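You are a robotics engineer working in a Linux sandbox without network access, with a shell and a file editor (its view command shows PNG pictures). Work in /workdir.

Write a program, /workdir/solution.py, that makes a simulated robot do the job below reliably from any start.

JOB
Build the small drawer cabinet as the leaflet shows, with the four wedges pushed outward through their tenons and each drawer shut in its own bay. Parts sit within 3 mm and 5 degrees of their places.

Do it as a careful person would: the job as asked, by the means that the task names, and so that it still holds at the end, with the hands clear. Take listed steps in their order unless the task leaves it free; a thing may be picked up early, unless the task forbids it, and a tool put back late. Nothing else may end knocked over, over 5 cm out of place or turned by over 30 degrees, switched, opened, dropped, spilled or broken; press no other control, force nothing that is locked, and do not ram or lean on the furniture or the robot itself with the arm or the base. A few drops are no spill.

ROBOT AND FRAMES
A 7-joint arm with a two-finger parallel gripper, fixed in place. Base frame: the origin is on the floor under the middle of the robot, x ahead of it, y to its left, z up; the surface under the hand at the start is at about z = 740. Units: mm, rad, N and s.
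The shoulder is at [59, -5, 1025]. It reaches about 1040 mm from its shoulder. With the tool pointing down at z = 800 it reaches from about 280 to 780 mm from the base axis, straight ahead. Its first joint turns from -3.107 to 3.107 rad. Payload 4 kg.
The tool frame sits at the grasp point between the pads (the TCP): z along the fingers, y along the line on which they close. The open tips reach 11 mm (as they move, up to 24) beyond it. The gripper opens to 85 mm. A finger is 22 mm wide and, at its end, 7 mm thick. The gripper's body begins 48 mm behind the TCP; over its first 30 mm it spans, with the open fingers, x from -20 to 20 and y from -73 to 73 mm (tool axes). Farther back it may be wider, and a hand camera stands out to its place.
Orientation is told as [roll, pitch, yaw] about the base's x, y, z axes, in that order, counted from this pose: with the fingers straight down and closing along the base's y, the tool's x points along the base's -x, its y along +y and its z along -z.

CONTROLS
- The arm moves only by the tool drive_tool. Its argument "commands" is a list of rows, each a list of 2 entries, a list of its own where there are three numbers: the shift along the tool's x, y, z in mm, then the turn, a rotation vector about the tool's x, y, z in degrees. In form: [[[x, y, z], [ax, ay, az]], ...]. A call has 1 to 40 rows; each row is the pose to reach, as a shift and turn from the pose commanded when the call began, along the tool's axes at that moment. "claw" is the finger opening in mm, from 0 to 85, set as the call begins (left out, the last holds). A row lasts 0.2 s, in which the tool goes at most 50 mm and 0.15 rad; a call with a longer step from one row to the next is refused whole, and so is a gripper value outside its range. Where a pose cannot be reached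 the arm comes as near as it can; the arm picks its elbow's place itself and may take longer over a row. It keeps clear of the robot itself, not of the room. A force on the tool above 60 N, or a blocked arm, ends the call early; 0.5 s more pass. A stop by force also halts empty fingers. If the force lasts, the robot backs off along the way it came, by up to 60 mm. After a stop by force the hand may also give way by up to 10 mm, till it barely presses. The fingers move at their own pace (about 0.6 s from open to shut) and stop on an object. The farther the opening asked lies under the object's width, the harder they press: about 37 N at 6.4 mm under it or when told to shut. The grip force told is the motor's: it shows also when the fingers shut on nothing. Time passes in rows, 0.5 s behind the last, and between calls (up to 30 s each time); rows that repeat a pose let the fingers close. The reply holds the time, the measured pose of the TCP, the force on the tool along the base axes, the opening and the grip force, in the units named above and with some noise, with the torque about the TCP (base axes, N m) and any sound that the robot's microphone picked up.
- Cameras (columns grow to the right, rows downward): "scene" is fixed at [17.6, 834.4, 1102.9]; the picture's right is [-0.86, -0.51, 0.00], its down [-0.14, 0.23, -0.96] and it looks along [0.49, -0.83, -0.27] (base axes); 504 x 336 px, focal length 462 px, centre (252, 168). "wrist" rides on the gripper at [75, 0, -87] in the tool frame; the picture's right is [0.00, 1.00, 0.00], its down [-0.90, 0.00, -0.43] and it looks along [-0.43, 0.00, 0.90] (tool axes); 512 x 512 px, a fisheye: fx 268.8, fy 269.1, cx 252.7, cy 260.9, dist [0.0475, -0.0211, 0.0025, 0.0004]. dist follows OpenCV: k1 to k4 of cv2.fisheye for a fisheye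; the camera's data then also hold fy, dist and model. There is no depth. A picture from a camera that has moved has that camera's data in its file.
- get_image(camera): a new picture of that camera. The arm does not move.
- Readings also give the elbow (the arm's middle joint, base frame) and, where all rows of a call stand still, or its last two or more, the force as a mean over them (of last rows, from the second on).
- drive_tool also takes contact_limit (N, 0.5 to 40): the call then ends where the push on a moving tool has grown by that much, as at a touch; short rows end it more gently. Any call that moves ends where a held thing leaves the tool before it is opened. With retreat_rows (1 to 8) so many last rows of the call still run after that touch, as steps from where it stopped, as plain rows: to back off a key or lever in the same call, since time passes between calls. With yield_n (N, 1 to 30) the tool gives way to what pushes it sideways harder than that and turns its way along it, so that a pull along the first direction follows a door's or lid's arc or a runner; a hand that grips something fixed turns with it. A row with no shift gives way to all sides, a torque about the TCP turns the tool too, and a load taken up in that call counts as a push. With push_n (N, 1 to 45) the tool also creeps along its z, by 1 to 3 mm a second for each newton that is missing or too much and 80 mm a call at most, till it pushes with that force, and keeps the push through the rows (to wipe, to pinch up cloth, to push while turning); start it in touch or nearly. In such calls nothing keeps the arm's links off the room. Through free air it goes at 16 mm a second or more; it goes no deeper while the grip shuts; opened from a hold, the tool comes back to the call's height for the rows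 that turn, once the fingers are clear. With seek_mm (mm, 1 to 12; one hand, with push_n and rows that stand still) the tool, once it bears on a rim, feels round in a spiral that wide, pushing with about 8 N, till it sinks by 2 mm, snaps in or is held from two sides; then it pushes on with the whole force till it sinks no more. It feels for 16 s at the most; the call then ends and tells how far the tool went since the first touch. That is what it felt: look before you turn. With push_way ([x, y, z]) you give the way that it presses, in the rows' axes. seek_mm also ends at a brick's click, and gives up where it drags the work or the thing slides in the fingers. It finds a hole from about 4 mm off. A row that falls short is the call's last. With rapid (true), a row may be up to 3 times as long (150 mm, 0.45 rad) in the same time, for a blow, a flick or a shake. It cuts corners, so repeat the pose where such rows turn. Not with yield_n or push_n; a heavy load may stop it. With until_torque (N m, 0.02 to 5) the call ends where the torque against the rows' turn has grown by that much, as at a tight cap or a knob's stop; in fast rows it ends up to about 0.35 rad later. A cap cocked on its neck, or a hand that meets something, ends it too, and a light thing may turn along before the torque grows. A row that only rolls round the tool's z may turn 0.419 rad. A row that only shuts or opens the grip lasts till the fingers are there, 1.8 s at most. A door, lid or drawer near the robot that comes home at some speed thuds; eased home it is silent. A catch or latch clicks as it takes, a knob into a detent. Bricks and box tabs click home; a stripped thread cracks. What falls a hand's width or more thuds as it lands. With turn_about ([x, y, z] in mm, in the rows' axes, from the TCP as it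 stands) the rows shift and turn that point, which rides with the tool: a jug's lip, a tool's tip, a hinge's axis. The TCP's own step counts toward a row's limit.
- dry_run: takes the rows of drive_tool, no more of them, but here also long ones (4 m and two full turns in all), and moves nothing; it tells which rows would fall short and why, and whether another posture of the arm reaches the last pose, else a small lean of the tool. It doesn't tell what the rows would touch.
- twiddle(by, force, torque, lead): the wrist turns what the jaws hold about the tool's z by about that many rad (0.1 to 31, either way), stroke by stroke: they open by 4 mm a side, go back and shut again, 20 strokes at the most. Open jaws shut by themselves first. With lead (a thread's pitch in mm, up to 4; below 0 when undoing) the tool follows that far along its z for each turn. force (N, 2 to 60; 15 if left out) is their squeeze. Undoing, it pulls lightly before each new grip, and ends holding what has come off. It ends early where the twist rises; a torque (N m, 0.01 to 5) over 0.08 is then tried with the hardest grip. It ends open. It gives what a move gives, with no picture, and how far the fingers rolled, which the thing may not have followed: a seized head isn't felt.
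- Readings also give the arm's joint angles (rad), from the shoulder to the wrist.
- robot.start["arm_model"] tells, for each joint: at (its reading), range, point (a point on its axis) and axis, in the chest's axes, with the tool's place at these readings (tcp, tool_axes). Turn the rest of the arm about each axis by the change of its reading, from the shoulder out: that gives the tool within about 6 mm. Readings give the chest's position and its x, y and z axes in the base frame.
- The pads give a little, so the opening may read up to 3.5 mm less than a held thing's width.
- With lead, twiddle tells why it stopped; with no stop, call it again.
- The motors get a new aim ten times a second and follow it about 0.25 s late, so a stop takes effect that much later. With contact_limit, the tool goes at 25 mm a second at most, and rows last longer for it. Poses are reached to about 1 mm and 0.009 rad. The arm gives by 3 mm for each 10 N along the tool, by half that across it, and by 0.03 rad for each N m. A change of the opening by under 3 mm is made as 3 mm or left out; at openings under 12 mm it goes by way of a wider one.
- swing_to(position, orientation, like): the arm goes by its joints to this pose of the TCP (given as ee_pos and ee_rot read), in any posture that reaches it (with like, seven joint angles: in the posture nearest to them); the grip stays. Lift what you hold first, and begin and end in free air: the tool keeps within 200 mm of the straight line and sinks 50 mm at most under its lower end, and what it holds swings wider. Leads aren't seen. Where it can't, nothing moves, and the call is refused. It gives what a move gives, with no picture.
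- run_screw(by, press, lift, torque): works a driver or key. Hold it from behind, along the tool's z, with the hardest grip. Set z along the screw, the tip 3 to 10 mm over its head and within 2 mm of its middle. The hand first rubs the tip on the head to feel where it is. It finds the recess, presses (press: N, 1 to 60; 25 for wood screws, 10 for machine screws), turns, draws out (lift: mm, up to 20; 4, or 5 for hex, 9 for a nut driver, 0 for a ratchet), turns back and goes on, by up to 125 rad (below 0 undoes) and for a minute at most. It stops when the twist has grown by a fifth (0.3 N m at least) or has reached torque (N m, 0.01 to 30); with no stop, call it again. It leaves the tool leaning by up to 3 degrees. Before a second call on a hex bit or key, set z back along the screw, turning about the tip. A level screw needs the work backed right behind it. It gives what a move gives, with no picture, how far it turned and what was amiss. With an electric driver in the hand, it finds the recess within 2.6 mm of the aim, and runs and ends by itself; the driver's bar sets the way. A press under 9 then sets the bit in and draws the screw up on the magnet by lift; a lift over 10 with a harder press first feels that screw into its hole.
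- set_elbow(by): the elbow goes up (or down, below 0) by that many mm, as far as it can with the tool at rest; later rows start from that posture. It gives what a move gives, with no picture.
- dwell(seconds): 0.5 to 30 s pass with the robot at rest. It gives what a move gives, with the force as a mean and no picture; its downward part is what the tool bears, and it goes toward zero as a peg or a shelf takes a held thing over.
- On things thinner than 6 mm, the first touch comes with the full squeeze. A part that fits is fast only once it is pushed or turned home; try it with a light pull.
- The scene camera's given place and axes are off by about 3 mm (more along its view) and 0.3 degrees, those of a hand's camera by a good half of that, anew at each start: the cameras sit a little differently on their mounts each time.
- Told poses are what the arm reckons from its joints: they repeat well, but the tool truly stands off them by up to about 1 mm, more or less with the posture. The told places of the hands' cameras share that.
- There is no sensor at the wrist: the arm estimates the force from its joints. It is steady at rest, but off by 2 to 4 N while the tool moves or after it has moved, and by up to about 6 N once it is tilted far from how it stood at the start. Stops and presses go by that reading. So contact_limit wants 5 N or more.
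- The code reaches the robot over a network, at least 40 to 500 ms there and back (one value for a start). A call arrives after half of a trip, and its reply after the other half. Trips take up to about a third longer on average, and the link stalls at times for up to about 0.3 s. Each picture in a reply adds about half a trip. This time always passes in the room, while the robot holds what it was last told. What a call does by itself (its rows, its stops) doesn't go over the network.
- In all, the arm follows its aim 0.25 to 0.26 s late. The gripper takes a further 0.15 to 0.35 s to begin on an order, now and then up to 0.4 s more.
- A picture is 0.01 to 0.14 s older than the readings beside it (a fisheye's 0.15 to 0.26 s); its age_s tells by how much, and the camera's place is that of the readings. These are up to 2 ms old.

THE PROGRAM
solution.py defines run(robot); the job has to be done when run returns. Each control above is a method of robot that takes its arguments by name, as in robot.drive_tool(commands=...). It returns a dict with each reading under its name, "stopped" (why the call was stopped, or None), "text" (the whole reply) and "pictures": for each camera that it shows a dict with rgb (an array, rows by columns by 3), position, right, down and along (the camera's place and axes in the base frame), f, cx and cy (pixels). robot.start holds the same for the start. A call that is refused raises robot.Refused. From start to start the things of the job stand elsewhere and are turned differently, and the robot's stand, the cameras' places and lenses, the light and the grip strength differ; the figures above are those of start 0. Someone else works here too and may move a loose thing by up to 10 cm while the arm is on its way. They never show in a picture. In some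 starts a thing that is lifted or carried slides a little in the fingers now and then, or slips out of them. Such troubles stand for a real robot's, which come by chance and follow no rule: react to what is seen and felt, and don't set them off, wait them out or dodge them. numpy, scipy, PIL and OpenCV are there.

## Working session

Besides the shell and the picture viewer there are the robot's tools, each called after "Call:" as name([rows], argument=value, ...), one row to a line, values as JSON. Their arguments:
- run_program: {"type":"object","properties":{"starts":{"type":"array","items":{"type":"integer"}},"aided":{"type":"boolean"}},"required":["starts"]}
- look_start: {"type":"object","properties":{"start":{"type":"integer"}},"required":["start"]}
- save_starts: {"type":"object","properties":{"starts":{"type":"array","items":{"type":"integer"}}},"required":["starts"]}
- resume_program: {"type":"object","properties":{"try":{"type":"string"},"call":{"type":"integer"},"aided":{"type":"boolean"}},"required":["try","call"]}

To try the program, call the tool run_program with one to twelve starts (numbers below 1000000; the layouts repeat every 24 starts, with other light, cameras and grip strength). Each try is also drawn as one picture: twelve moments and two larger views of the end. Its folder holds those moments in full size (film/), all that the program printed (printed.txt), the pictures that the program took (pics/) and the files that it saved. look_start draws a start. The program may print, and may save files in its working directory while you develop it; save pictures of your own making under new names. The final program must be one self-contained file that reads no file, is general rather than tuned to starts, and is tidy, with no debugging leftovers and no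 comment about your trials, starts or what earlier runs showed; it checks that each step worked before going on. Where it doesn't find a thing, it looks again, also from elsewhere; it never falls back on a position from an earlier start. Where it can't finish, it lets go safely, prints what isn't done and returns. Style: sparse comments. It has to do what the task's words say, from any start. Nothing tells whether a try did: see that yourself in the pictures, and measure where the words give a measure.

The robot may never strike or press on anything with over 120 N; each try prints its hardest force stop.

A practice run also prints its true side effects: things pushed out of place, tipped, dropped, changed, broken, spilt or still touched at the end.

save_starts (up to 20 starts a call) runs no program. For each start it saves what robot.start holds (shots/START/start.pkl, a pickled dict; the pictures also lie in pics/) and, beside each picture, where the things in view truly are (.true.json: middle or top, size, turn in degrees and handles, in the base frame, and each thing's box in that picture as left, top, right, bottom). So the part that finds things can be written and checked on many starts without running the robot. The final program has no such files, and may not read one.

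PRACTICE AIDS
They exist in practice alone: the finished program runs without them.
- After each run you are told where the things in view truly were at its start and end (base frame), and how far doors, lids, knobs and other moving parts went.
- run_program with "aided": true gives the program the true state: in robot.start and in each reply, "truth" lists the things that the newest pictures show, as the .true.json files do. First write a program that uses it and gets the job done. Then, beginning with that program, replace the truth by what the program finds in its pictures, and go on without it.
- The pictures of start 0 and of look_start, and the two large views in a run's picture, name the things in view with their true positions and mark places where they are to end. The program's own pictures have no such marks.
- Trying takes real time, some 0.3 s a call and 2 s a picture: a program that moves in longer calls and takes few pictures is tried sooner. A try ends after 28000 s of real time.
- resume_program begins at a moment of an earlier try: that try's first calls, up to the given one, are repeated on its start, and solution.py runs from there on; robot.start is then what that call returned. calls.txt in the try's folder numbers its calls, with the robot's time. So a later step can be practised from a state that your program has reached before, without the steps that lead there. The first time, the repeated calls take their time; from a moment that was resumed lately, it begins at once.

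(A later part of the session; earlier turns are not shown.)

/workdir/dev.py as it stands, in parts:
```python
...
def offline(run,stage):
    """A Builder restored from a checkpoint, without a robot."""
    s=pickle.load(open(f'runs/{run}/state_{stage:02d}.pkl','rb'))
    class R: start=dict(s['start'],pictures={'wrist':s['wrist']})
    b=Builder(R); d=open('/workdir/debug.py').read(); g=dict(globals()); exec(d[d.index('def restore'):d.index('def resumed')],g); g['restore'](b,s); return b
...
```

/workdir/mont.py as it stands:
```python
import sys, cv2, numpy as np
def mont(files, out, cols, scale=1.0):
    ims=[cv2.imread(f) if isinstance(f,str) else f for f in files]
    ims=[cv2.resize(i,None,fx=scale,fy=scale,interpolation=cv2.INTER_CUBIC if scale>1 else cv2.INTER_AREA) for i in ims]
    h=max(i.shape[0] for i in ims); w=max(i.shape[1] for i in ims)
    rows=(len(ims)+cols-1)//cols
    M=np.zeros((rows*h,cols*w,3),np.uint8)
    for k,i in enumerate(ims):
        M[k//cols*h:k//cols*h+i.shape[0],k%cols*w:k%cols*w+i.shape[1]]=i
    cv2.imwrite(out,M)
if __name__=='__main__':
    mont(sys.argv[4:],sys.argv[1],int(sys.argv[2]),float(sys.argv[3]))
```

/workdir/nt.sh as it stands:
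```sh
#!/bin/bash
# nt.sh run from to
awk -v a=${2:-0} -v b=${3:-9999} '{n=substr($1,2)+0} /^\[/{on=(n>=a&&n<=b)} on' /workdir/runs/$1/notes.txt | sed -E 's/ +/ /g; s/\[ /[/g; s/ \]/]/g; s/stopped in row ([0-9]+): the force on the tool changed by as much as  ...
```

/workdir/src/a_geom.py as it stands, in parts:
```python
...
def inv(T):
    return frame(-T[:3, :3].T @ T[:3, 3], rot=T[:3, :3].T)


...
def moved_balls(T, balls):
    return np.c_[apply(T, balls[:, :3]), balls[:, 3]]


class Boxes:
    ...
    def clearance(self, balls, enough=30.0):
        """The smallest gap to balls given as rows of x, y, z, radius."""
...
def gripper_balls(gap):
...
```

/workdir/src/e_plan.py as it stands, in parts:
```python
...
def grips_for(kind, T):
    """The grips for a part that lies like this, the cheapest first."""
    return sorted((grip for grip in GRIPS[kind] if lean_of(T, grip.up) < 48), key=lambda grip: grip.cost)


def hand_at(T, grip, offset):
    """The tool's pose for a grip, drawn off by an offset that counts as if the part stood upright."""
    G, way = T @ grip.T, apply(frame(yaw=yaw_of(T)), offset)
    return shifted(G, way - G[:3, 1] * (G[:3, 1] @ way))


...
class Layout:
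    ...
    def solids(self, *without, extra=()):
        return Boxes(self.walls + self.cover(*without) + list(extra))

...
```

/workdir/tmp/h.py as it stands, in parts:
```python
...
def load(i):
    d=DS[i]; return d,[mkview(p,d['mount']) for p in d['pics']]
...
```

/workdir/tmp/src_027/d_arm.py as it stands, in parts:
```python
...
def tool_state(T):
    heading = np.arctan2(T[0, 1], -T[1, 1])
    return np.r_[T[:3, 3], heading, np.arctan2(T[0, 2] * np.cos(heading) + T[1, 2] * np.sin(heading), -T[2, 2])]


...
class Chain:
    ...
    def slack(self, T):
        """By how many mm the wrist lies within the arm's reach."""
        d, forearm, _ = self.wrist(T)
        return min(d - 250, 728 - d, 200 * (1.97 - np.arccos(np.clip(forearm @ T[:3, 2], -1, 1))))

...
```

```bash
cd /workdir && cat > trk.py <<'E'
from dev import *
run,name,a,b=sys.argv[1],sys.argv[2],int(sys.argv[3]),int(sys.argv[4]); near=np.array(eval(sys.argv[5])) if len(sys.argv)>5 else None
log=pickle.load(open(f'runs/{run}/log.pkl','rb')); last=None
for n in range(a,min(b,len(log))):
    nm,kw,d=log[n]
    t=[([int(c) for c in t['centre']],int(t['yaw']),t['tilt']) for t in d.get('truth',[]) if name in t['name'] and (near is None or np.linalg.norm(t['centre']-near[:3])<near[3])]
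    if t and (last is None or len(t)!=len(last) or np.abs(np.array([[*x[0],x[2]] for x in t])-np.array([[*x[0],x[2]] for x in last])).max()>1.5):
        print(n,nm,round(d.get('clock',0)),np.round(d.get('ee_pos',[0])),np.round(d.get('ee_rot',[0]),2),d.get('finger_gap'),t); last=t
E
./r trk.py 030_start6 divider 225 420 "(545,251,885,30)"; W=170 ./nt.sh 030_start6 228 258 | grep -v "elbow\|follow"
./r - <<'E'
from dev import *
b=offline('030_start2',0); L=b.layout; site=L.cabinet.T
t=min((t for t in L.things if t.kind=='wedge'),key=lambda t:np.linalg.norm(t.centre-(575,348,748)))
S=L.solids(t)
for g in grips_for(t.kind,t.T):
    poses=[hand_at(t.T,g,o) for o in (25*Z,*np.linspace(g.away,0*Z,4))]
    if g.opening!=24: print(np.round(np.degrees(tool_state(inv(L.room)@t.T@g.T)[3:])), g.opening, 'slack',round(min(L.chain.slack(T) for T in poses)), 'clr', np.round([S.clearance(moved_balls(T,gripper_balls(g.opening)),20) for T in poses],1))
E
sed -n '/^def gripper_balls/,/^def gripper_boxes/p' src/*.py
```

```text
238 drive_tool 547 [551. 255. 930.] [ 0.    0.   -2.22] 8.7 [([551, 256, 911], -37, 0)]
241 drive_tool 552 [550. 254. 910.] [ 0.    0.   -2.22] 8.7 [([551, 255, 891], -37, 0)]
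[228 520] overlook 0.56 954 [-0.08 0.26 -0.03] err [0 0.2 0.] -0 t0
[228 520] seated upper shelf 0.76 0.76 191 [-0.38 0.17 -0.11 0.15 -0.14 0.33] [-0.37 0.39 -0.41 0.25 -0.22 0.3] err [-0.6 -0.6 0.5] -0 t0
[228 520] CHECKPOINT 8 calls 227
[231 529] == upper divider [347.94 532.77 793.49 0.78 0.] 22 0
[235 536] gripped divider gap 9.3 off [-0.07 -0.22 0.7 0.11 -0.3 0.05] F [3.5 -3.5 -0.1]
[238 545] held divider 0.6 0.6 85 [-0.14 0.5 -0 -0 -0.04 0.01] [-0.13 0.56 -0 -0 -0.04 0.01] err [-0.4 1 0.2] -0 t0 nominal err [-0.6 0.6 0.2] -0 t0
[238 545] cabinet 0.55 0.55 911 [-0.17 0.32 -0.3 0.08] [-0.18 0.33 0.09] err [0.1 0.5 -0.3] -0 t0
[240 547] held divider 0.6 0.62 63 [-0.2 0.57 0 0 0.01 0.05] [-0.19 1.42 0 0 0.01 0.04] err [-0.3 0.3 0.6] -0 t0 nominal err [-0.5 -0.2 0.6] -0 t0
[240 547] cabinet 0.57 0.57 870 [0.14 0.1 -0.33 0.08] [0.14 0.09 0.08] err [0.2 0.2 -0.3] -0 t0
[241 549] ready upper divider [0 -0.07 -0.04 0.01 0.11 -0.05] F [1.3 -1.6 -0.2]
[243 552] held divider 0.69 0.69 51 [-0.12 0.43 -0 -0 -0 0.02] [-0.12 0.48 -0 -0 -0 0.02] err [-0.6 0.4 -0.] -0 t0 nominal err [-0.8 -0.1 -0.] -0 t0
[243 552] cabinet 0.56 0.56 771 [0.02 0.01 -0.38 0.06] [0.01 0.01 0.07] err [0.1 0.2 -0.4] -0 t0
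[243 552] pushed True F [1.8 -1.7 3.4] missing [0.26 -0.16 -2.06] lean [0.04 0.08 0.] err [-0.6 0.4 -0.] -0 t0
[247 561] overlook 0.5 752 [-0.24 -0.06 0.03] err [-0.2 0.3 0.] -0 t0
[247 561] seated upper divider 0.68 0.71 138 [0.54 0.17 -0.67 -0.21 0.34 0.27] [0.48 -0.53 -0.59 -1.25 0.57 0.82] err [-0.7 0.3 -0.5] -0 t0
[247 561] CHECKPOINT 9 calls 246
[249 566] == top [886.05 124.1 775.59 0.78 0.61] 80 0
[253 574] gripped top gap 66.1 off [0.76 -0.01 0.27 0.04 -0.22 -0.06] F [1.7 -0.5 -1.2]
[257 583] DROP top [886 125 845.] gap 0.0
[257 583] stop test: the held thing left the tool off 435.0 8.1 [2.3 -1.5 -1.9] [-0.03 1.22 -0.11 0.58 -0.41 0.93 0.97]
[257 583] TROUBLE the arm was stopped on its way ['build', 'put_in', 'go', 'reach']
[-177.   -0.] 18 slack 96 clr [-8.5 -8.5 -8.5 -8.5 -8.5]
[-177.   12.] 18 slack 76 clr [-9.7 -9.7 -9.7 -9.7 -9.7]
[-177.  -12.] 18 slack 112 clr [-8.6 -8.6 -8.6 -8.6 -8.6]
[-177.   25.] 18 slack 50 clr [-10.9 -10.9 -10.9 -10.9 -10.9]
[-177.   33.] 18 slack 32 clr [-10.4 -10.4 -10.4 -10.4 -10.4]
[-177.   40.] 18 slack 17 clr [-9.9 -9.9 -9.9 -9.9 -9.9]
[-177.   52.] 18 slack -12 clr [-10.  -10.  -10.  -10.  -13.6]
[3. 0.] 18 slack 96 clr [-8.5 -8.5 -8.5 -8.5 -8.5]
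[ 3. 12.] 18 slack 112 clr [-8.6 -8.6 -8.6 -8.6 -8.6]
[ 3. 25.] 18 slack 122 clr [-9.3 -9.3 -9.3 -9.3 -9.3]
[ 3. 33.] 18 slack 125 clr [-9.7 -9.7 -9.7 -9.7 -9.7]
[93.  0.] 62 slack 101 clr [ 2.1 12.   2.9 -2.8 -4.2]
[-87.   0.] 62 slack 101 clr [-14.3 -11.6 -14.3 -14.3 -14.3]
[ 3. 40.] 18 slack 125 clr [-10. -10. -10. -10. -10.]
[ 3. 52.] 18 slack 116 clr [-10. -10. -10. -10. -10.]
[93. 25.] 62 slack 234 clr [10.5 20.  12.   0.9 -1.7]
[-87.  25.] 62 slack -28 clr [-22.1 -22.1 -22.1 -22.1 -24. ]
[93. 40.] 62 slack 173 clr [12.9 20.  14.   5.6 -2.7]
[-87.  40.] 62 slack -96 clr [-13.2 -13.2 -13.2 -13.2 -13.8]
[93. 52.] 62 slack 131 clr [13.  20.  14.3  4.3 -4.5]
[-87.  52.] 62 slack -144 clr [-10.  -10.  -10.  -10.  -11.8]
[93. 62.] 62 slack 110 clr [11.9 20.  13.4  1.7 -9.8]
[-87.  62.] 62 slack -179 clr [ -9.5  -9.5  -9.5  -9.5 -11.3]
def gripper_balls(gap):
    balls = []
    for a, b, r, width in finger_links(gap):
        steps = span(0, 1, 1.7 * r / np.linalg.norm(np.subtract(b, a)))
        for t, x in grid(steps, span(r - width, width - r, 1.9 * r)):
            y, z = np.add(a, t * np.subtract(b, a))
            balls += [(x, y, z, r), (x, -y, z, r)]
    balls += [(x, y, -62, 11) for x in (-8, 8) for y in (-12, 0, 12)]
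    balls += [(0, y, -85, 20) for y in (-23, 0, 23)]
    balls += [(26 * np.cos(a), 26 * np.sin(a), -115, 14) for a in np.arange(10) * np.pi / 5]
    balls += [(0, 0, -z, 42) for z in range(140, 330, 25)]
    balls += [(-45, y, -z, 12) for y in (-9, 9) for z in (94, 107, 120)]
    balls += [(x, y, z, 10) for x, z in ((74, -102), (87, -97), (80, -114), (93, -109)) for y in (-6, 6)]
    balls += [(55, 0, -120, 11)] + [(x, y, -150, 21) for x in (52, 80) for y in (-27, 0, 27)]
    return np.array(balls, float)


# ---------------------------------------------------------------- the parts

class Shape:
    """Solid boxes and sampled edges. A pale edge is brighter on its face's side."""

    def __init__(self, *boxes, step=4.0):
        self.boxes, self.step, self.samples, self.lines = list(boxes), step, np.zeros((0, 13)), set()
        self.limits = np.array(boxes, float).reshape(-1, 3, 2)
        self.lo, self.hi = self.limits[:, :, 0].min(0), self.limits[:, :, 1].max(0)
        self.middle, self.size = (self.lo + self.hi) / 2, np.linalg.norm(self.hi - self.lo)
        self.corners = np.vstack([corners_of(box) for box in boxes])

    def edge(self, a, b, normal, pale=False):
        """Seen from outside, the face lies to the left of the way from a to b."""
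        self.lines |= {(tuple(a), tuple(b)), (tuple(b), tuple(a))}
        a, b = np.array(a, float), np.array(b, float)
        length = np.linalg.norm(b - a)
        count = max(4, round(length / self.step))
        along = unit(b - a)
        rest = np.r_[along, np.cross(along, normal), normal, pale]
        ends = min(1.5, length / 4) / length
        rows = [np.r_[a + t * (b - a), rest] for t in np.linspace(ends, 1 - ends, count)]
        self.samples = np.vstack([self.samples, rows])

    def face(self, points, normal, pale=False, hole=False, skip=()):
        points = np.array(points, float)
        following = np.roll(points, -1, 0)
        forward = (np.cross(points, following).sum(0) @ normal > 0) != hole
        for k, (a, b) in enumerate(zip(points, following)):
            if k not in skip:
                self.edge(*((a, b) if forward else (b, a)), normal, pale)

    def flat(self, x0, x1, y0, y1, z, **how):
        self.face([(x0, y0, z), (x1, y0, z), (x1, y1, z), (x0, y1, z)], Z, **how)

    def prism(self, profile, x0, x1, skip=()):
        """A profile in y, z, given anticlockwise, drawn out along x."""
        for x, normal in ((x0, -X), (x1, X)):
            self.face([(x, *p) for p in profile], normal, skip=skip)
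        for k, (a, b) in enumerate(zip(profile, profile[1:] + profile[:1])):
            if k not in skip:
                normal = unit(np.array([0.0, b[1] - a[1], a[0] - b[0]]))
                self.face([(x0, *a), (x1, *a), (x1, *b), (x0, *b)], normal)

    def block(self, x0, x1, y0, y1, z0, z1, skip=()):
        self.prism([(y0, z0), (y1, z0), (y1, z1), (y0, z1)], x0, x1, skip)

    @functools.lru_cache(None)
    def balls(self):
        balls = []
        for limits in self.limits:
            r = min(6.0, np.ptp(limits, axis=1).min() / 2)
            centres = grid(*[span(lo + r, hi - r, 16) for lo, hi in limits])
            balls.append(np.c_[centres, np.full(len(centres), r)])
        return np.vstack(balls)


def joined(pieces):
    """One shape from pieces given as (shape, frame), turned by right angles only."""
    s = Shape(*[np.sort(apply(T, np.reshape(box, (3, 2)).T), 0).T.ravel() for shape, T in pieces for box in shape.boxes])
    for shape, T in pieces:
        rows = shape.samples.copy()
        rows[:, :12] = (rows[:, :12].reshape(-1, 3) @ T[:3, :3].T).reshape(-1, 12)
        rows[:, :3] += T[:3, 3]
        s.samples = np.vstack([s.samples, rows])
    return s


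def plinth_shape():
    s = Shape((-125, 125, -55, 55, 0, 24))
    s.flat(-125, 125, -55, 55, 24, pale=True)
    for k in (-1, 1):
        s.flat(105 * k - 6.4, 105 * k + 6.4, -25.4, 25.4, 24, pale=True, hole=True)
        s.flat(34.5 * k - 4.9, 34.5 * k + 4.9, -38.9, 33.9, 24, pale=True, hole=True)
    return s


def side_shape(inward):
    """The origin lies between the shoulders; the grooved face looks along inward times x."""
    s = Shape((-6, 6, -45, 45, 0, 151.2), (-6, 6, -25, 25, -14, 0),
              (-6, 6, -33, -7, 151.2, 186), (-6, 6, 7, 33, 151.2, 186), step=5)
    half = [(25, -12), (25, 0), (45, 0), (45, 151.2), (33, 151.2), (33, 184), (7, 184), (7, 151.2)]
    s.prism(half + [(-y, z) for y, z in half[::-1]], -6, 6, skip=(5, 9, 15))
    for x, y in grid((-6, 6), (-20, 20)):
        s.face([(x, y - 5.4, 162.2), (x, y + 5.4, 162.2), (x, y + 5.4, 176), (x, y - 5.4, 176)], X * x / 6, hole=True)
    return grooved(s, inward)


def grooved(s, inward):
    for y0, y1, z0, z1 in ((-45, 33.6, 41.6, 51.4), (-45, 33.6, 96.6, 106.4), (33.6, 40.4, 0, 151.2)):
        corners = [(6 * inward, y, z) for y, z in ((y0, z0), (y1, z0), (y1, z1), (y0, z1))]
        s.face(corners, X * inward, hole=True, skip=(1, 3) if z0 else (0, 2))
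    return s


def back_shape():
    s = Shape((-103.5, 103.5, -3, 3, 0, 151), step=6)
    s.block(-103.5, 103.5, -3, 3, 0.7, 150.6)
    return s


def divider_shape():
    s = Shape((-4.5, 4.5, -36, 36, 0, 49), step=3)
    s.block(-4.5, 4.5, -36, 36, 0.7, 48.3)
    return s


def shelf_shape():
    s = Shape((-103.5, 103.5, -39, 39, 0, 9), (-96, 96, -39, -33, 9, 23))
    for k in (-1, 1):
        corners = [(k * x, y, 9) for x, y in ((4.9, -33), (4.9, 33), (103.5, 33), (103.5, -39))]
        s.face(corners, Z, pale=True, skip=(1, 3))
        s.face([(k * x, y, 7.5) for x, y in ((7, 39), (100, 39), (100, 0))], Z, pale=True, skip=(1, 2))
    s.flat(-96, 96, -39, -33, 23)
    s.face([(-96, -39, 9), (96, -39, 9), (96, -39, 23), (-96, -39, 23)], -Y, skip=(0, 2))
    s.face([(-96, -33, 9), (96, -33, 9), (96, -33, 23), (-96, -33, 23)], Y, skip=(2,))
    s.edge((-103.5, -39, 0), (103.5, -39, 0), -Y)
    return s


def top_shape():
    s = Shape((-125, 125, -55, 55, 0, 12), (-33, 33, -6, 6, 12, 44), (-22, 22, -6, 6, 44, 58))
    s.flat(-125, 125, -55, 55, 12, pale=True)
    for x, y in grid((-105, 105), (-20, 20)):
        s.flat(x - 6.4, x + 6.4, y - 13.4, y + 13.4, 12, pale=True, hole=True)
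    return s


def wedge_shape():
    """The tip points along y."""
    s = Shape((-5, 5, -24, -8, 0, 14), (-5, 5, -8, 8, 0, 11.7), (-5, 5, 8, 24, 0, 8.5), step=2.5)
    s.face([(-5, 20, 9.6), (-5, -24, 16), (5, -24, 16), (5, 20, 9.6)], unit(np.array([0, 7, 48])), skip=(3,))
    s.face([(-5, -24, 0), (5, -24, 0), (5, -24, 16), (-5, -24, 16)], -Y, skip=(2,))
    s.face([(-5, 20, 0), (-5, -24, 0), (5, -24, 0), (5, 20, 0)], -Z, skip=(3,))
    s.edge((4, 24, 9), (-4, 24, 9), Z)
    s.edge((4, 24, 0.7), (-4, 24, 0.7), Y)
    for k in (-1, 1):
        s.face([(5 * k, y, z) for y, z in ((-24, 0), (20, 0), (20, 9.6), (-24, 16))], X * k, skip=(1, 2))
    return s


def fallen_wedge_shape():
    """With the edges that show only from the side or from below."""
    s = Shape(*wedge_shape().boxes, step=2.5)
    s.prism([(-24, 0), (22, 0), (22, 9), (-24, 16)], -5, 5, skip=(1,))
    tip = [(4, 24, 7.8), (-4, 24, 7.8), (-4, 24, 1), (4, 24, 1)]
    for a, b, normal in zip(tip, tip[1:] + tip[:1], (Z, -X, -Z, X)):
        s.edge(a, b, normal)
    return s


def fallen_drawer_shape():
    s = Shape(*drawer_shape().boxes, step=3)
    s.block(-29, 29, -39, 38, 0, 40)
    s.flat(-25, 25, -33, 35, 40, hole=True)
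    return s


def drawer_shape():
    s = Shape((-29, -25, -39, 38, 0, 40), (25, 29, -39, 38, 0, 40), (-29, 29, -39, -33, 0, 40),
              (-28, 28, 35, 39, 0, 39), (-29, 29, -39, 38, 0, 4), (-6, 6, -55, -39, 11, 23), step=3)
    s.face([(-29, 35, 40), (-29, -39, 40), (29, -39, 40), (29, 35, 40)], Z, skip=(3,))
    s.flat(-25, 25, -33, 35, 40, hole=True)
    s.face([(-29, -39, 0), (29, -39, 0), (29, 38, 0), (-29, 38, 0)], -Z)
    s.edge((27, 39, 38.6), (-27, 39, 38.6), Z)
    for k in (-1, 1):
        s.face([(29 * k, y, z) for y, z in ((-39, 0), (37, 0), (37, 40), (-39, 40))], X * k, skip=(2,))
    s.face([(x, -39, z) for x, z in ((-29, 0), (29, 0), (29, 40), (-29, 40))], -Y, skip=(2,))
    return s


def stand_shape(length, width, height):
    s = Shape((-length / 2, length / 2, -width / 2, width / 2, 0, height), step=6)
    s.flat(-length / 2, length / 2, -width / 2, width / 2, height)
    return s


def foot_shape(x):
    """The short edge under one end of the back."""
    s = Shape(*SHAPES['back'].boxes, step=0.6)
    s.edge((x, -2, 0), (x, 2, 0), X * np.sign(x))
    return s


def pads_shape():
    """The pads of the open fingers, in the tool's frame."""
    s = Shape((-10, 10, 45, 48, -25, 8), (-10, 10, -48, -45, -25, 8), step=1)
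    for k in (-1, 1):
        s.face([(11, k * y, z) for y, z in ((43.95, 8.05), (49.1, 8.05), (49.1, -25.9), (43.95, -25.9))], X)
        s.face([(x, k * 42.6, z) for x, z in ((10, 11.6), (-11, 11.45), (-11, -23))], -k * Y, skip=(2,))
    return s


DRAWERS = ('blue drawer', 'red drawer', 'yellow drawer')
SHAPES = {'plinth': plinth_shape(), 'left side': side_shape(1), 'right side': side_shape(-1), 'back': back_shape(),
          'divider': divider_shape(), 'shelf': shelf_shape(), 'top': top_shape(), 'wedge': wedge_shape(),
          'rack': stand_shape(280, 104, 24), 'holder': stand_shape(140, 40, 28), **dict.fromkeys(DRAWERS, drawer_shape())}
STANDS = [('rack', frame()), ('holder', frame((295, 73, 0)))]
RACKED = [('left side', frame((-117, 0, 24))), ('right side', frame((-67, 0, 24))), ('back', frame((295, 73, 6))),
          *[('divider', frame((x, 0, 10))) for x in (-15, 29, 73, 117)]]
SHAPES['kit'] = joined([(SHAPES[kind], T) for kind, T in STANDS + RACKED])
FALLEN = {**SHAPES, 'wedge': fallen_wedge_shape(), **dict.fromkeys(DRAWERS, fallen_drawer_shape())}
GROOVES = {kind: grooved(Shape(*SHAPES[kind].boxes), inward) for kind, inward in (('left side', 1), ('right side', -1))}
FEET = [foot_shape(x) for x in (-103.5, 103.5)]
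EDGE_ON = ('back', 'divider')


def rests(kind, *rolls):
    """The poses in which a part can rest on the plane z = 0, with its middle over the origin."""
    poses = [frame(rot=spin(np.radians(roll) * unit(axis))) for axis, roll in rolls]
    points = [apply(T, SHAPES[kind].corners) for T in poses]
    return [shifted(T, -np.r_[(p.min(0) + p.max(0))[:2] / 2, p[:, 2].min()]) for T, p in zip(poses, points)]


UPRIGHT, ON_SIDE = (Z, 0), [(Y, 90), (Y, -90)]
RESTS = {kind: rests(kind, *rolls) for kinds, rolls in (
    (('plinth', 'shelf', 'top'), [UPRIGHT]), (('left side', 'right side'), ON_SIDE), (('back',), [UPRIGHT]),
    (('divider',), [UPRIGHT, (Y, 90), (X, 90)]), (('wedge',), [UPRIGHT, *ON_SIDE, (X, 188.3)]),
    (DRAWERS, [UPRIGHT, *ON_SIDE, (X, -90), (X, 180)])) for kind in kinds}


# ---------------------------------------------------------------- pictures

HAND_EYE = frame((75, 0, -86.9), rot=spin(-Y * np.arctan2(0.43, 0.9)) @ spin(Z * np.pi / 2))


def camera_pose(picture):
    axes = np.array([picture[k] for k in ('right', 'down', 'along')], float).T
    return frame(picture['position'], rot=Rotation.from_matrix(axes).as_matrix())


class View:
    """A picture of the hand camera. mount corrects the camera's told place."""

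    def __init__(self, picture, hand_eye, gap, mount):
< truncated lines 299-2081 >
..."""
        cabinet = self.layout.cabinet
        cover = self.layout.cover(cabinet)
        fit = Fit([view], cabinet.shape, cabinet.T, spread(0.9, 0.9, 0.3, 0, 0, 0.25), cover, (0, 0, 0), False)
        wide = Fit([view], cabinet.shape, cabinet.T, spread(13, 13, 0.3, 0, 0, 4), cover, (0, 0, 0))
        note('cabinet', round(fit.score, 2), round(wide.score, 2), fit.count, pose(inv(cabinet.T) @ fit.T)[[0, 1, 2, 5]], pose(inv(cabinet.T) @ wide.T)[[0, 1, 5]], versus(cabinet, fit.T))  # dbg
        if fit.count < 60:
            return True
        near = np.less(apart(cabinet.T, wide.T), (3.5, 1.2)).all()
        if near and wide.count > 200 and wide.score > max(0.55, fit.score + 0.1):
            fit, cabinet.T = wide, level(wide.T, cabinet.T)
        if fit.score < max(0.3, 0.7 * wide.score):
            return False
        self.site = fit.T
        return True

    def overlook(self, thing, earlier=(), side=(0, -0.6, 0.8)):
        """Measures the cabinet from the front and above, looking at one of its parts."""
        cabinet = self.layout.cabinet
        view = self.watch(thing, 250, earlier, side=cabinet.T[:3, :3] @ side)
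        cover = self.layout.cover(cabinet)
        fit = Fit([view], cabinet.shape, cabinet.T, spread(10, 10, 0, 0, 0, 3), cover, (0, 0, 0))
        note('overlook', round(fit.score, 2), fit.count, pose(inv(cabinet.T) @ fit.T)[[0, 1, 5]], versus(cabinet, fit.T))  # dbg
        if fit.score < (0.31 if np.less(apart(cabinet.T, fit.T), (2.5, 0.8)).all() else 0.4):
            starts = [cabinet.T @ frame((x, y, 0), yaw) for x, y, yaw in grid(*[span(-100, 100, 40)] * 2, (-14, 0, 14))]
            fit = max((Fit([view], cabinet.shape, T, spread(22, 22, 0, 0, 0, 8), cover, (0, 0, 0)) for T in starts),
                      key=lambda fit: fit.score * (fit.count > 100))
            if fit.score < 0.4:
                raise Trouble('the cabinet is not where it was')
        cabinet.T = self.site = fit.T
        self.review(view, thing, self.held, cabinet)
        return view

    def measure(self):
        """Looks at the held part and the cabinet."""
        self.check_grip()
        self.view = self.arm.look()
        self.sight = self.see_held(self.view)
        self.agrees = self.see_cabinet(self.view)

    def tool_for(self, T):
        """The tool's pose with the held part at a pose in the plinth's frame."""
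        return self.site @ T @ frame(yaw=self.plan.turn) @ inv(self.hold)

    def square_wedge(self, seat):
        """Lays the held wedge on the top and grips it afresh, so that it lies flat."""
        arm = self.arm
        low = self.tool_for(shifted(seat.T, seat.ready))
        arm.move(shifted(low, 12 * Z), 12)
        arm.drive(line(arm.aim, low, 3) + [low], contact_limit=7.0)
        self.check_grip()
        T = arm.tool @ self.hold
        arm.claw(release_opening(self.grip))
        T = level(T, self.site @ seat.T)
        arm.drive([T @ self.grip.T] * 2)
        arm.claw(0)
        self.hold = self.gripped = shifted(inv(self.grip.T), (inv(arm.tool) @ T @ self.grip.T)[:3, 3] * (1, 0, 1))

    def push(self, seat, poses, step, limit):
        """Takes the held part through poses in the plinth's frame. Returns how far it stays short of the last."""
        arm = self.arm
        lean = (arm.tool - arm.aim)[:3, :3] @ self.hold[:3, 3]
        stops = [arm.aim] + [shifted(self.tool_for(T), -lean) for T in poses]
        rows = [T for A, B in zip(stops, stops[1:]) for T in line(A, B, step)]
        through = arm.drive(rows + rows[-1:], contact_limit=limit)
        self.measure()
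        missing = (poses[-1] - inv(self.site) @ self.held.T)[:3, 3]
        note('pushed', through, 'F', arm.force, 'missing', missing, 'lean', lean, versus(self.held))  # dbg
        return missing @ seat.way

    def enter(self, seat, offset, trust):
        """One go at the seat, from where the part waits. Tells whether it went in."""
        arm, poses = self.arm, [shifted(T, offset) for T in entry_poses(seat)]
        self.measure()
        if not (self.agrees or trust):
            return False
        if seat.kind == 'wedge':
            self.square_wedge(seat)
        arm.move(self.tool_for(poses[0]), 14)
        self.measure()
        if self.has_slid(self.view):
            note('SLID')  # dbg
            self.droop = 15.0
            raise Trouble(f'the {seat.name} has slid in the fingers')
        if not (self.agrees or trust):
            return False
        arm.move(self.tool_for(poses[0]), 8)
        note('ready', seat.name, pose(inv(self.tool_for(poses[0])) @ arm.tool), 'F', arm.force)  # dbg
        sight, trust = self.sight, trust or seat.way[2]
        if poses[1:]:
            short = self.push(seat, poses[1:], 2.0, 9.0)
            if seat.kind == 'back' and self.sight < 0.6 * sight:
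                self.droop = 15.0
                raise Trouble('the back has turned in the fingers')
            if short > 3 or not (self.agrees or trust):
                return False
        short = self.push(seat, [shifted(seat.T, seat.free + 1.2 * seat.way)], 4.5 if poses[1:] else 2.0, 12.0)
        if seat.kind == 'divider' and short > 11:
            self.droop = short + 8
            raise Trouble(f'the {seat.name} hangs too low in the fingers')
        return short < (9 if seat.kind in EDGE_ON else 3) and (self.agrees or trust)

    def back_out(self, seat):
        """Draws the hand back along the way in, to where the part waits."""
        arm, axes = self.arm, self.site[:3, :3]
        offset = (inv(self.site) @ arm.tool @ self.hold - seat.T)[:3, 3]
        depth = (offset - seat.ready) @ seat.way
        if depth > 0.5:
            arm.move(shifted(arm.aim, -axes @ seat.way * depth), 6)
        if np.linalg.norm(offset - seat.wait) > 6:
            arm.move(shifted(arm.aim, axes @ (seat.wait - seat.ready)), 14)

    def put_in(self, seat):
        """Tries the held part in its seat, a little to each side where it doesn't go in at once."""
        cabinet, across, trust = self.layout.cabinet, np.cross(seat.way, Y if seat.kind == 'wedge' else X), False
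        for a, b in [(0, 0), (0, 0), (0, 0), (1, 1), (-1, -1), (1, -1), (-1, 1)][:3 if seat.kind in EDGE_ON else 7]:
            self.site = cabinet.T
            then = [self.tool_for(T) for T in (entry_poses(seat)[0], shifted(seat.T, seat.free + seat.way))]
            self.go(self.tool_for(shifted(seat.T, seat.wait)), then)
            try:
                if self.enter(seat, 0.9 * (a * across + b * np.cross(across, seat.way)), trust):
                    return self.release(seat)
            except Trouble:
                if self.gripping():
                    self.back_out(seat)
                    self.arm.move(shifted(self.arm.aim, Z * self.droop), 12)
                raise
            note('MISS', self.agrees)  # dbg
            self.back_out(seat)
            if not (self.agrees and seat.way[2]):
                before = cabinet.T
                self.overlook(cabinet)
                trust = not self.agrees and apart(before, cabinet.T, seat.T[:3, 3])[0] < 2.5
        raise Trouble(f'the {seat.name} does not go in')

    def release(self, seat):
        ways = {'shelf': (0, -14, 44), 'back': (0, 0, 72), **dict.fromkeys(DRAWERS, (0, -40, 30))}
        way = ways.get(seat.kind, Z * max(self.grip.away[2], 45))
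        self.fitted[seat.index], self.held.racked = self.plan, False
        self.let_go(self.site[:3, :3] @ way)

    def shut(self, thing, seat):
        """Pushes a drawer or a shelf home with the fingertips."""
        layout, arm = self.layout, self.arm
        site = layout.cabinet.T
        out = min(0.0, (inv(site) @ thing.T)[1, 3] - seat.T[1, 3])
        for grip in layout.pushers(site, seat, layout.solids(thing)):
            start, end = (site @ seat.T @ shifted(grip.T, Y * y) for y in (out - 24, 0.8))
            if self.reach(start, [end], grip.width):
                note('shut', tool_state(grip.T), grip.width, out)  # dbg
                arm.drive(line(arm.aim, end, 4) + [end], contact_limit=14.0)
                arm.move(shifted(end, -35 * site[:3, 1]), 12)
                thing.T = site @ seat.T
                return
        raise Trouble(f'the {seat.name} cannot be pushed home')

    def is_seated(self, seat):
        """Looks whether a part sits in its place. One that two pictures show elsewhere gets that pose."""
        (thing, _, turn), views, along = self.fitted[seat.index], [], np.abs(seat.way @ seat.T[:3, :3])
        side = (-0.55 if seat.T[0, 3] > 0 else 0.55, -0.4, 0.75) if seat.kind == 'divider' else (0, -0.6, 0.8)
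        shifts, turns = LEEWAY.get(seat.kind, (1.5 + 9 * along, (1, 1, 1)))
        for _ in range(2):
            views.append(self.overlook(thing, views, side))
            site, cover = self.layout.cabinet.T, self.layout.cover(thing)
            home = site @ seat.T @ frame(yaw=turn)
            fit = Fit(views[-1:], thing.shape, home, spread(1, 1, 1, 0.7, 0.7, 0.7), cover, coarse=False)
            loose = Fit(views[-1:], thing.shape, shifted(home, -5 * site[:3, :3] @ seat.way),
                        spread(*shifts, *turns), cover)
            note('seated', seat.name, round(fit.score, 2), round(loose.score, 2), fit.count, pose(inv(home) @ fit.T), pose(inv(home) @ loose.T), versus(thing, home))  # dbg
            if fit.score > 0.33 and (loose.score < fit.score + 0.12 or np.less(apart(home, loose.T), 2.2).all()):
                thing.T = home
                return True
        if loose.score < 0.36:
            thing.lost = True
            raise Trouble(f'the {seat.name} has left its place')
        thing.T = loose.T
        return False

    def secure(self, seat):
        """Sees to it that a part which was put in sits in its place."""
        thing, grip, _ = self.plan = self.fitted[seat.index]
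        for _ in range(4):
            out = apart(thing.T, self.layout.cabinet.T @ seat.T)[0]
            if out < 12 and self.is_seated(seat):
                return
            note('REDO' if out < 12 else 'open')  # dbg
            if seat.kind in PUSHED:
                self.shut(thing, seat)
            else:
                self.take(thing, grip._replace(opening=release_opening(grip)), squared=True)
                del self.fitted[seat.index]
                self.back_out(seat)
                self.put_in(seat)
        raise Trouble(f'the {seat.name} does not sit in its place')

    def build(self, seat):
        layout, self.seat = self.layout, seat
        if seat.index not in self.fitted:
            self.lay_out()
            thing, grip, turn = self.plan = self.choose(seat)
            note('==', seat.name, tool_state(thing.T @ grip.T), grip.opening, turn)  # dbg
            self.take(thing, grip)
            self.lift()
            self.put_in(seat)
        self.secure(seat)
        layout.things.remove(self.plan.thing)
        self.done = len(self.fitted)
        layout.cabinet.shape = STAGES[self.done]

    def recheck(self, seat):
        """Looks again at a part that may have crept out since it was put in."""
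        layout, (thing, _, turn) = self.layout, self.fitted[seat.index]
        thing.T = seat_pose(layout.cabinet.T, seat, turn, 0 * Z)
        layout.things.append(thing)
        layout.cabinet.shape = assembly(other for other in SEATS if other is not seat)
        self.insist(self.build, seat)

    def slots(self, thing):
        """The free places in the rack that a part fits in, and places on its way into the seat."""
        poses, seat = super().slots(thing), self.seat
        if self.plan and self.plan.thing is thing:
            poses += [seat_pose(self.layout.cabinet.T, seat, self.plan.turn, -seat.way * depth)
                      for depth in span(0, -seat.ready @ seat.way - 4, 7)[:1 if seat.way[2] else None]]
        return poses

    def in_rack(self, thing, T):
        return lean_of(T) < 10 and any(apart(T, slot)[0] < 25 for slot in super().slots(thing))

    def put_back(self):
        """Gets the held part out of the hand, onto the table or into the rack."""
        thing, layout = self.held, self.layout
        thing.T = self.arm.tool @ self.hold
        spot = thing.kind in ('divider', 'wedge', *PUSHED) and layout.spot(thing, self.seat_for(thing), layout.cabinet.T, self.grip)
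        if not (spot and self.set_down(spot[0])):
            self.set_down(thing.origin)
        thing.racked = self.in_rack(thing, thing.T)

    def recover(self):
        """After a step that failed: gets the hand empty, and finds out where things are."""
        if self.gripping():
            self.put_back()
        elif self.held:
            self.held.T, self.held.lost = self.arm.tool @ self.hold, True
            self.unwind()
            self.held = None
        thing = self.plan and self.plan.thing
        if thing and thing.lost:
            self.inspect(thing)
            self.fitted.pop(self.seat.index, None)
            if thing.racked and not self.in_rack(thing, thing.T):
                self.fitted[self.seat.index], thing.racked = self.plan, False
        self.update()
        if self.layout.cabinet.shape is not SHAPES['plinth'] or not self.layout.fallen(self.layout.cabinet):
            self.overlook(self.layout.cabinet)

    def insist(self, step, *args):
        for attempt in range(8):
            try:
                if attempt and step != self.survey:
                    self.recover()
                return step(*args)
            except (Trouble, self.arm.robot.Refused) as trouble:
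                note('TROUBLE', trouble, [l.split()[-1] for l in traceback.format_exc().splitlines() if l.startswith('  File')][1:])  # dbg
                reason = str(trouble)
        raise Failure(reason)

    def prepare(self):
        if resumed(self): return  # dbg
        self.calibrate()
        self.insist(self.survey)
        experiment(self)  # dbg
        self.insist(self.place_plinth)

    def work(self):
        self.prepare()
        while self.done < len(SEATS):
            if checkpoint(self): return  # dbg
            self.insist(self.build, SEATS[self.done])
        if checkpoint(self): return  # dbg
        for seat in SEATS:
            if seat.kind in ('wedge', *PUSHED):
                self.recheck(seat)

    def withdraw(self):
        """Leaves nothing in the hand, and the hand clear of everything."""
        with contextlib.suppress(Trouble, self.arm.robot.Refused):
            if self.gripping():
                self.put_back()
        with contextlib.suppress(Trouble, self.arm.robot.Refused):
            if self.gripping():
                self.set_down(self.held.origin)
        self.unwind()


def run(robot):
    builder = Builder(robot)
    try:
        builder.work()
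    except (Failure, Trouble, robot.Refused) as reason:
        note('FAILED', reason)  # dbg
        print(f'Stopped: {reason}. Not done:', ', '.join(seat.name for seat in SEATS[builder.done:]) or 'the last check')
    builder.withdraw()
```

```bash
cd /workdir && ./r trk.py 030_start6 divider 240 620 "(545,251,885,35)" | cut -c1-200; ./r trk.py 030_start6 plinth 240 620 | cut -c1-200;  grep -E "CHECKPOINT|left the tool|gripped|DROP" runs/030_start6/notes.txt | awk '{n=substr($1,2)+0} n>330' | cut -c1-110
```

```text
240 drive_tool 549 [550. 255. 930.] [ 0.    0.   -2.22] 8.7 [([551, 255, 911], -37, 0)]
241 drive_tool 552 [550. 254. 910.] [ 0.    0.   -2.22] 8.7 [([551, 255, 891], -37, 0)]
426 drive_tool 1002 [620.  86. 954.] [0.   0.01 1.2 ] 0.0 [([562, 244, 874], 76, 90)]
514 drive_tool 1232 [588. 300. 936.] [ 0.    0.   -0.45] 0.0 [([556, 239, 877], 54, 90)]
516 drive_tool 1234 [591. 372. 922.] [ 0.    0.   -0.45] 0.0 [([563, 244, 875], 131, 90)]
539 drive_tool 1311 [475. 138. 952.] [ 0.    0.7  -2.14] 0.0 [([559, 241, 874], 107, 90)]
240 drive_tool 549 [550. 255. 930.] [ 0.    0.   -2.22] 8.7 [([552, 257, 752], -37, 0)]
425 drive_tool 1001 [622.  95. 946.] [-0.   -0.02  1.21] 0.0 [([551, 256, 756], -37, 3)]
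426 drive_tool 1002 [620.  86. 954.] [0.   0.01 1.2 ] 0.0 [([551, 257, 752], -37, 0)]
539 drive_tool 1311 [475. 138. 952.] [ 0.    0.7  -2.14] 0.0 [([546, 253, 752], -34, 0)]
[335 793] CHECKPOINT 10 calls 334
[341 809] gripped wedge gap 9.9 off [-0.13 -0.21  0.5  -0.17  0.    0.11] F [ 2.5 -0.7  0.8]
[361 844] CHECKPOINT 11 calls 360
[368 859] gripped wedge gap 9.9 off [ 0.32 -0.09  0.21  0.05 -0.19  0.15] F [1.2 0.1 0.5]
[370 863] stop stopped in row 5: the held thing left the tool; the commanded pose is now the measured one off 
[415 982] gripped wedge gap 48.1 off [-0.01  0.31  0.32 -0.1   0.12 -0.29] F [ 2.6  0.5 -2.7]
[417 986] stop stopped in row 7: the held thing left the tool; the commanded pose is now the measured one off 
[458 1101] gripped wedge gap 48.1 off [ 0.08  0.24 -0.34  0.02 -0.17  0.13] F [-0.3 -1.2  2.9]
[472 1126] gripped wedge gap 9.9 off [-0.4   0.02 -0.    0.    0.   -0.3 ] F [ 1.1 -1.4  0.4]
[494 1173] CHECKPOINT 12 calls 493
[501 1204] gripped wedge gap 9.9 off [ 0.16 -0.11 -0.49  0.15 -0.09 -0.09] F [ 1.5 -0.8 -2.9]
[506 1214] DROP wedge [597. 359. 988.] gap 0.0
[506 1214] stop test: the held thing left the tool off 153.6 153.3 [-0.1  0.8 -1.8] [ 0.54  0.86 -0.18  0.74  
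```

```bash
cd /workdir && W=190 ./nt.sh 030_start6 408 442; ./r - <<'E'
from dev import *
log=pickle.load(open('runs/030_start6/log.pkl','rb'))
for n in range(414,428):
    name,kw,d=log[n]
    t=[(t['name'][8:12],t['centre'],t['tilt']) for t in d.get('truth',[]) if 'plinth' in t['name']]
    if name!='get_image': print(n,name,len(kw.get('commands',[])),round(d.get('clock',0)),np.round(d.get('ee_pos',[0])),np.round(d.get('ee_rot',[0]),2),d.get('finger_gap'),d.get('force'),d.get('elbow'),t)
E
```

```text
[408 960] elbow 53 27 [-0.46 0.69 -1 2.2 1.13 0.42 2.69] [-0.33 0.58 -0.78 2.2 0.8 0.28 3.] [-0.27 -0.33 0.02 -0.04 -0.05 -0.28]
[411 972] overlook 0.49 911 [0.06 -0.45 0.02] err [-0.2 -0.2 0.] -0 t0
[411 972] fetch wedge [324.75 -188.73 -1.79 -0.18 -3.84 84.39] [485 -145 0 0 0 120.] [454.41 158.92 761.57 -2.46 -0.07] 48
[413 977] follow wedge 0.72 68 [0.05 -0.67 -0.06 -0.02 -0 -0.09] err [-0.3 0.1 -1.9] 1 t0
[415 982] gripped wedge gap 48.1 off [-0.01 0.31 0.32 -0.1 0.12 -0.29] F [2.6 0.5 -2.7]
[417 986] stop stopped in row 7: the held thing left the tool; the commanded pose is now the measured one off 36.0 1.8 [1.2 0 -0.4] [0.41 0.75 0.43 1.6 -0.39 0.88 -1.7]
[417 986] TROUBLE the arm was stopped on its way ['build', 'choose', 'fetch', 'carry', 'set_down', 'go', 'reach']
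[426 1001] stop None off 12.0 1.0 [-2.8 3.1 14.4] [0.17 0.69 0.02 1.19 -0.03 1.26 -2.08]
[427 1002] stop None off 11.7 0.8 [0.8 0.6 -1.1] [0.17 0.69 0.04 1.16 -0.01 1.3 -2.08]
[431 1006] sighted wedge 276 [(1.26, 0), (1.21, 172), (1.17, 177), (1.09, 173), (1.06, 0)] (array([517., 115., 740., -0., -0., 74.]), 'err [-0.9 0 0.1] -1 t0')
[441 1032] examine [1.22, 1.36] 0.0 [518 116 738 -0 -2 75.] err [-0.5 1 -2.2] -0 t0
414 drive_tool 1 982 [455. 159. 762.] [ 0.   -0.07  0.69] 48.1 [2.6, 0.5, -2.7] [280.1, 167.1, 1341.9] [('plin', [552.0, 257.0, 752.0], 0)]
415 drive_tool 9 984 [455. 159. 822.] [ 0.   -0.07  0.69] 48.1 [3.7, 0.4, -1.0] [237.0, 160.0, 1372.0] [('plin', [552.0, 257.0, 752.0], 0)]
416 drive_tool 10 986 [565.  80. 817.] [ 0.   -0.01  1.28] 13.6 [1.2, 0.0, -0.4] [328.0, 110.0, 1330.0] [('plin', [552.0, 257.0, 752.0], 0)]
417 drive_tool 15 990 [ 494.   69. 1190.] [-0.    0.    1.28] 0.0 [1.9, -1.3, -1.5] [190.2, 61.0, 1421.1] [('plin', [552.0, 257.0, 752.0], 0)]
418 swing_to 0 992 [ 494.   69. 1190.] [-0.    0.    1.28] 0.0 [1.0, 0.0, -1.1] [192.0, 20.1, 1424.0] [('plin', [552.0, 257.0, 752.0], 0)]
419 drive_tool 9 995 [582. 123. 943.] [0.  0.  1.2] 0.0 [2.4, 0.1, -0.4] [298.0, 56.0, 1367.8] [('plin', [552.0, 257.0, 752.0], 0)]
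421 drive_tool 7 997 [542. 156. 950.] [0.  0.  1.2] 0.0 [2.7, -2.2, -0.2] [268.1, 65.8, 1385.0] [('plin', [552.0, 257.0, 752.0], 0)]
423 drive_tool 5 999 [614. 157. 964.] [0.  0.  1.2] 0.0 [-0.5, -1.7, -0.1] [321.0, 76.1, 1346.0] [('plin', [552.0, 257.0, 752.0], 0)]
425 drive_tool 5 1001 [622.  95. 946.] [-0.   -0.02  1.21] 0.0 [-2.8, 3.1, 14.4] [324.9, 39.8, 1349.9] [('plin', [551.0, 256.0, 756.0], 3)]
426 drive_tool 4 1002 [620.  86. 954.] [0.   0.01 1.2 ] 0.0 [0.8, 0.6, -1.1] [324.1, 41.0, 1350.1] [('plin', [551.0, 257.0, 752.0], 0)]
427 drive_tool 4 1004 [602. 107. 939.] [0.  0.  1.2] 0.0 [3.2, -0.1, -2.7] [314.1, 49.0, 1357.0] [('plin', [551.0, 257.0, 752.0], 0)]
```

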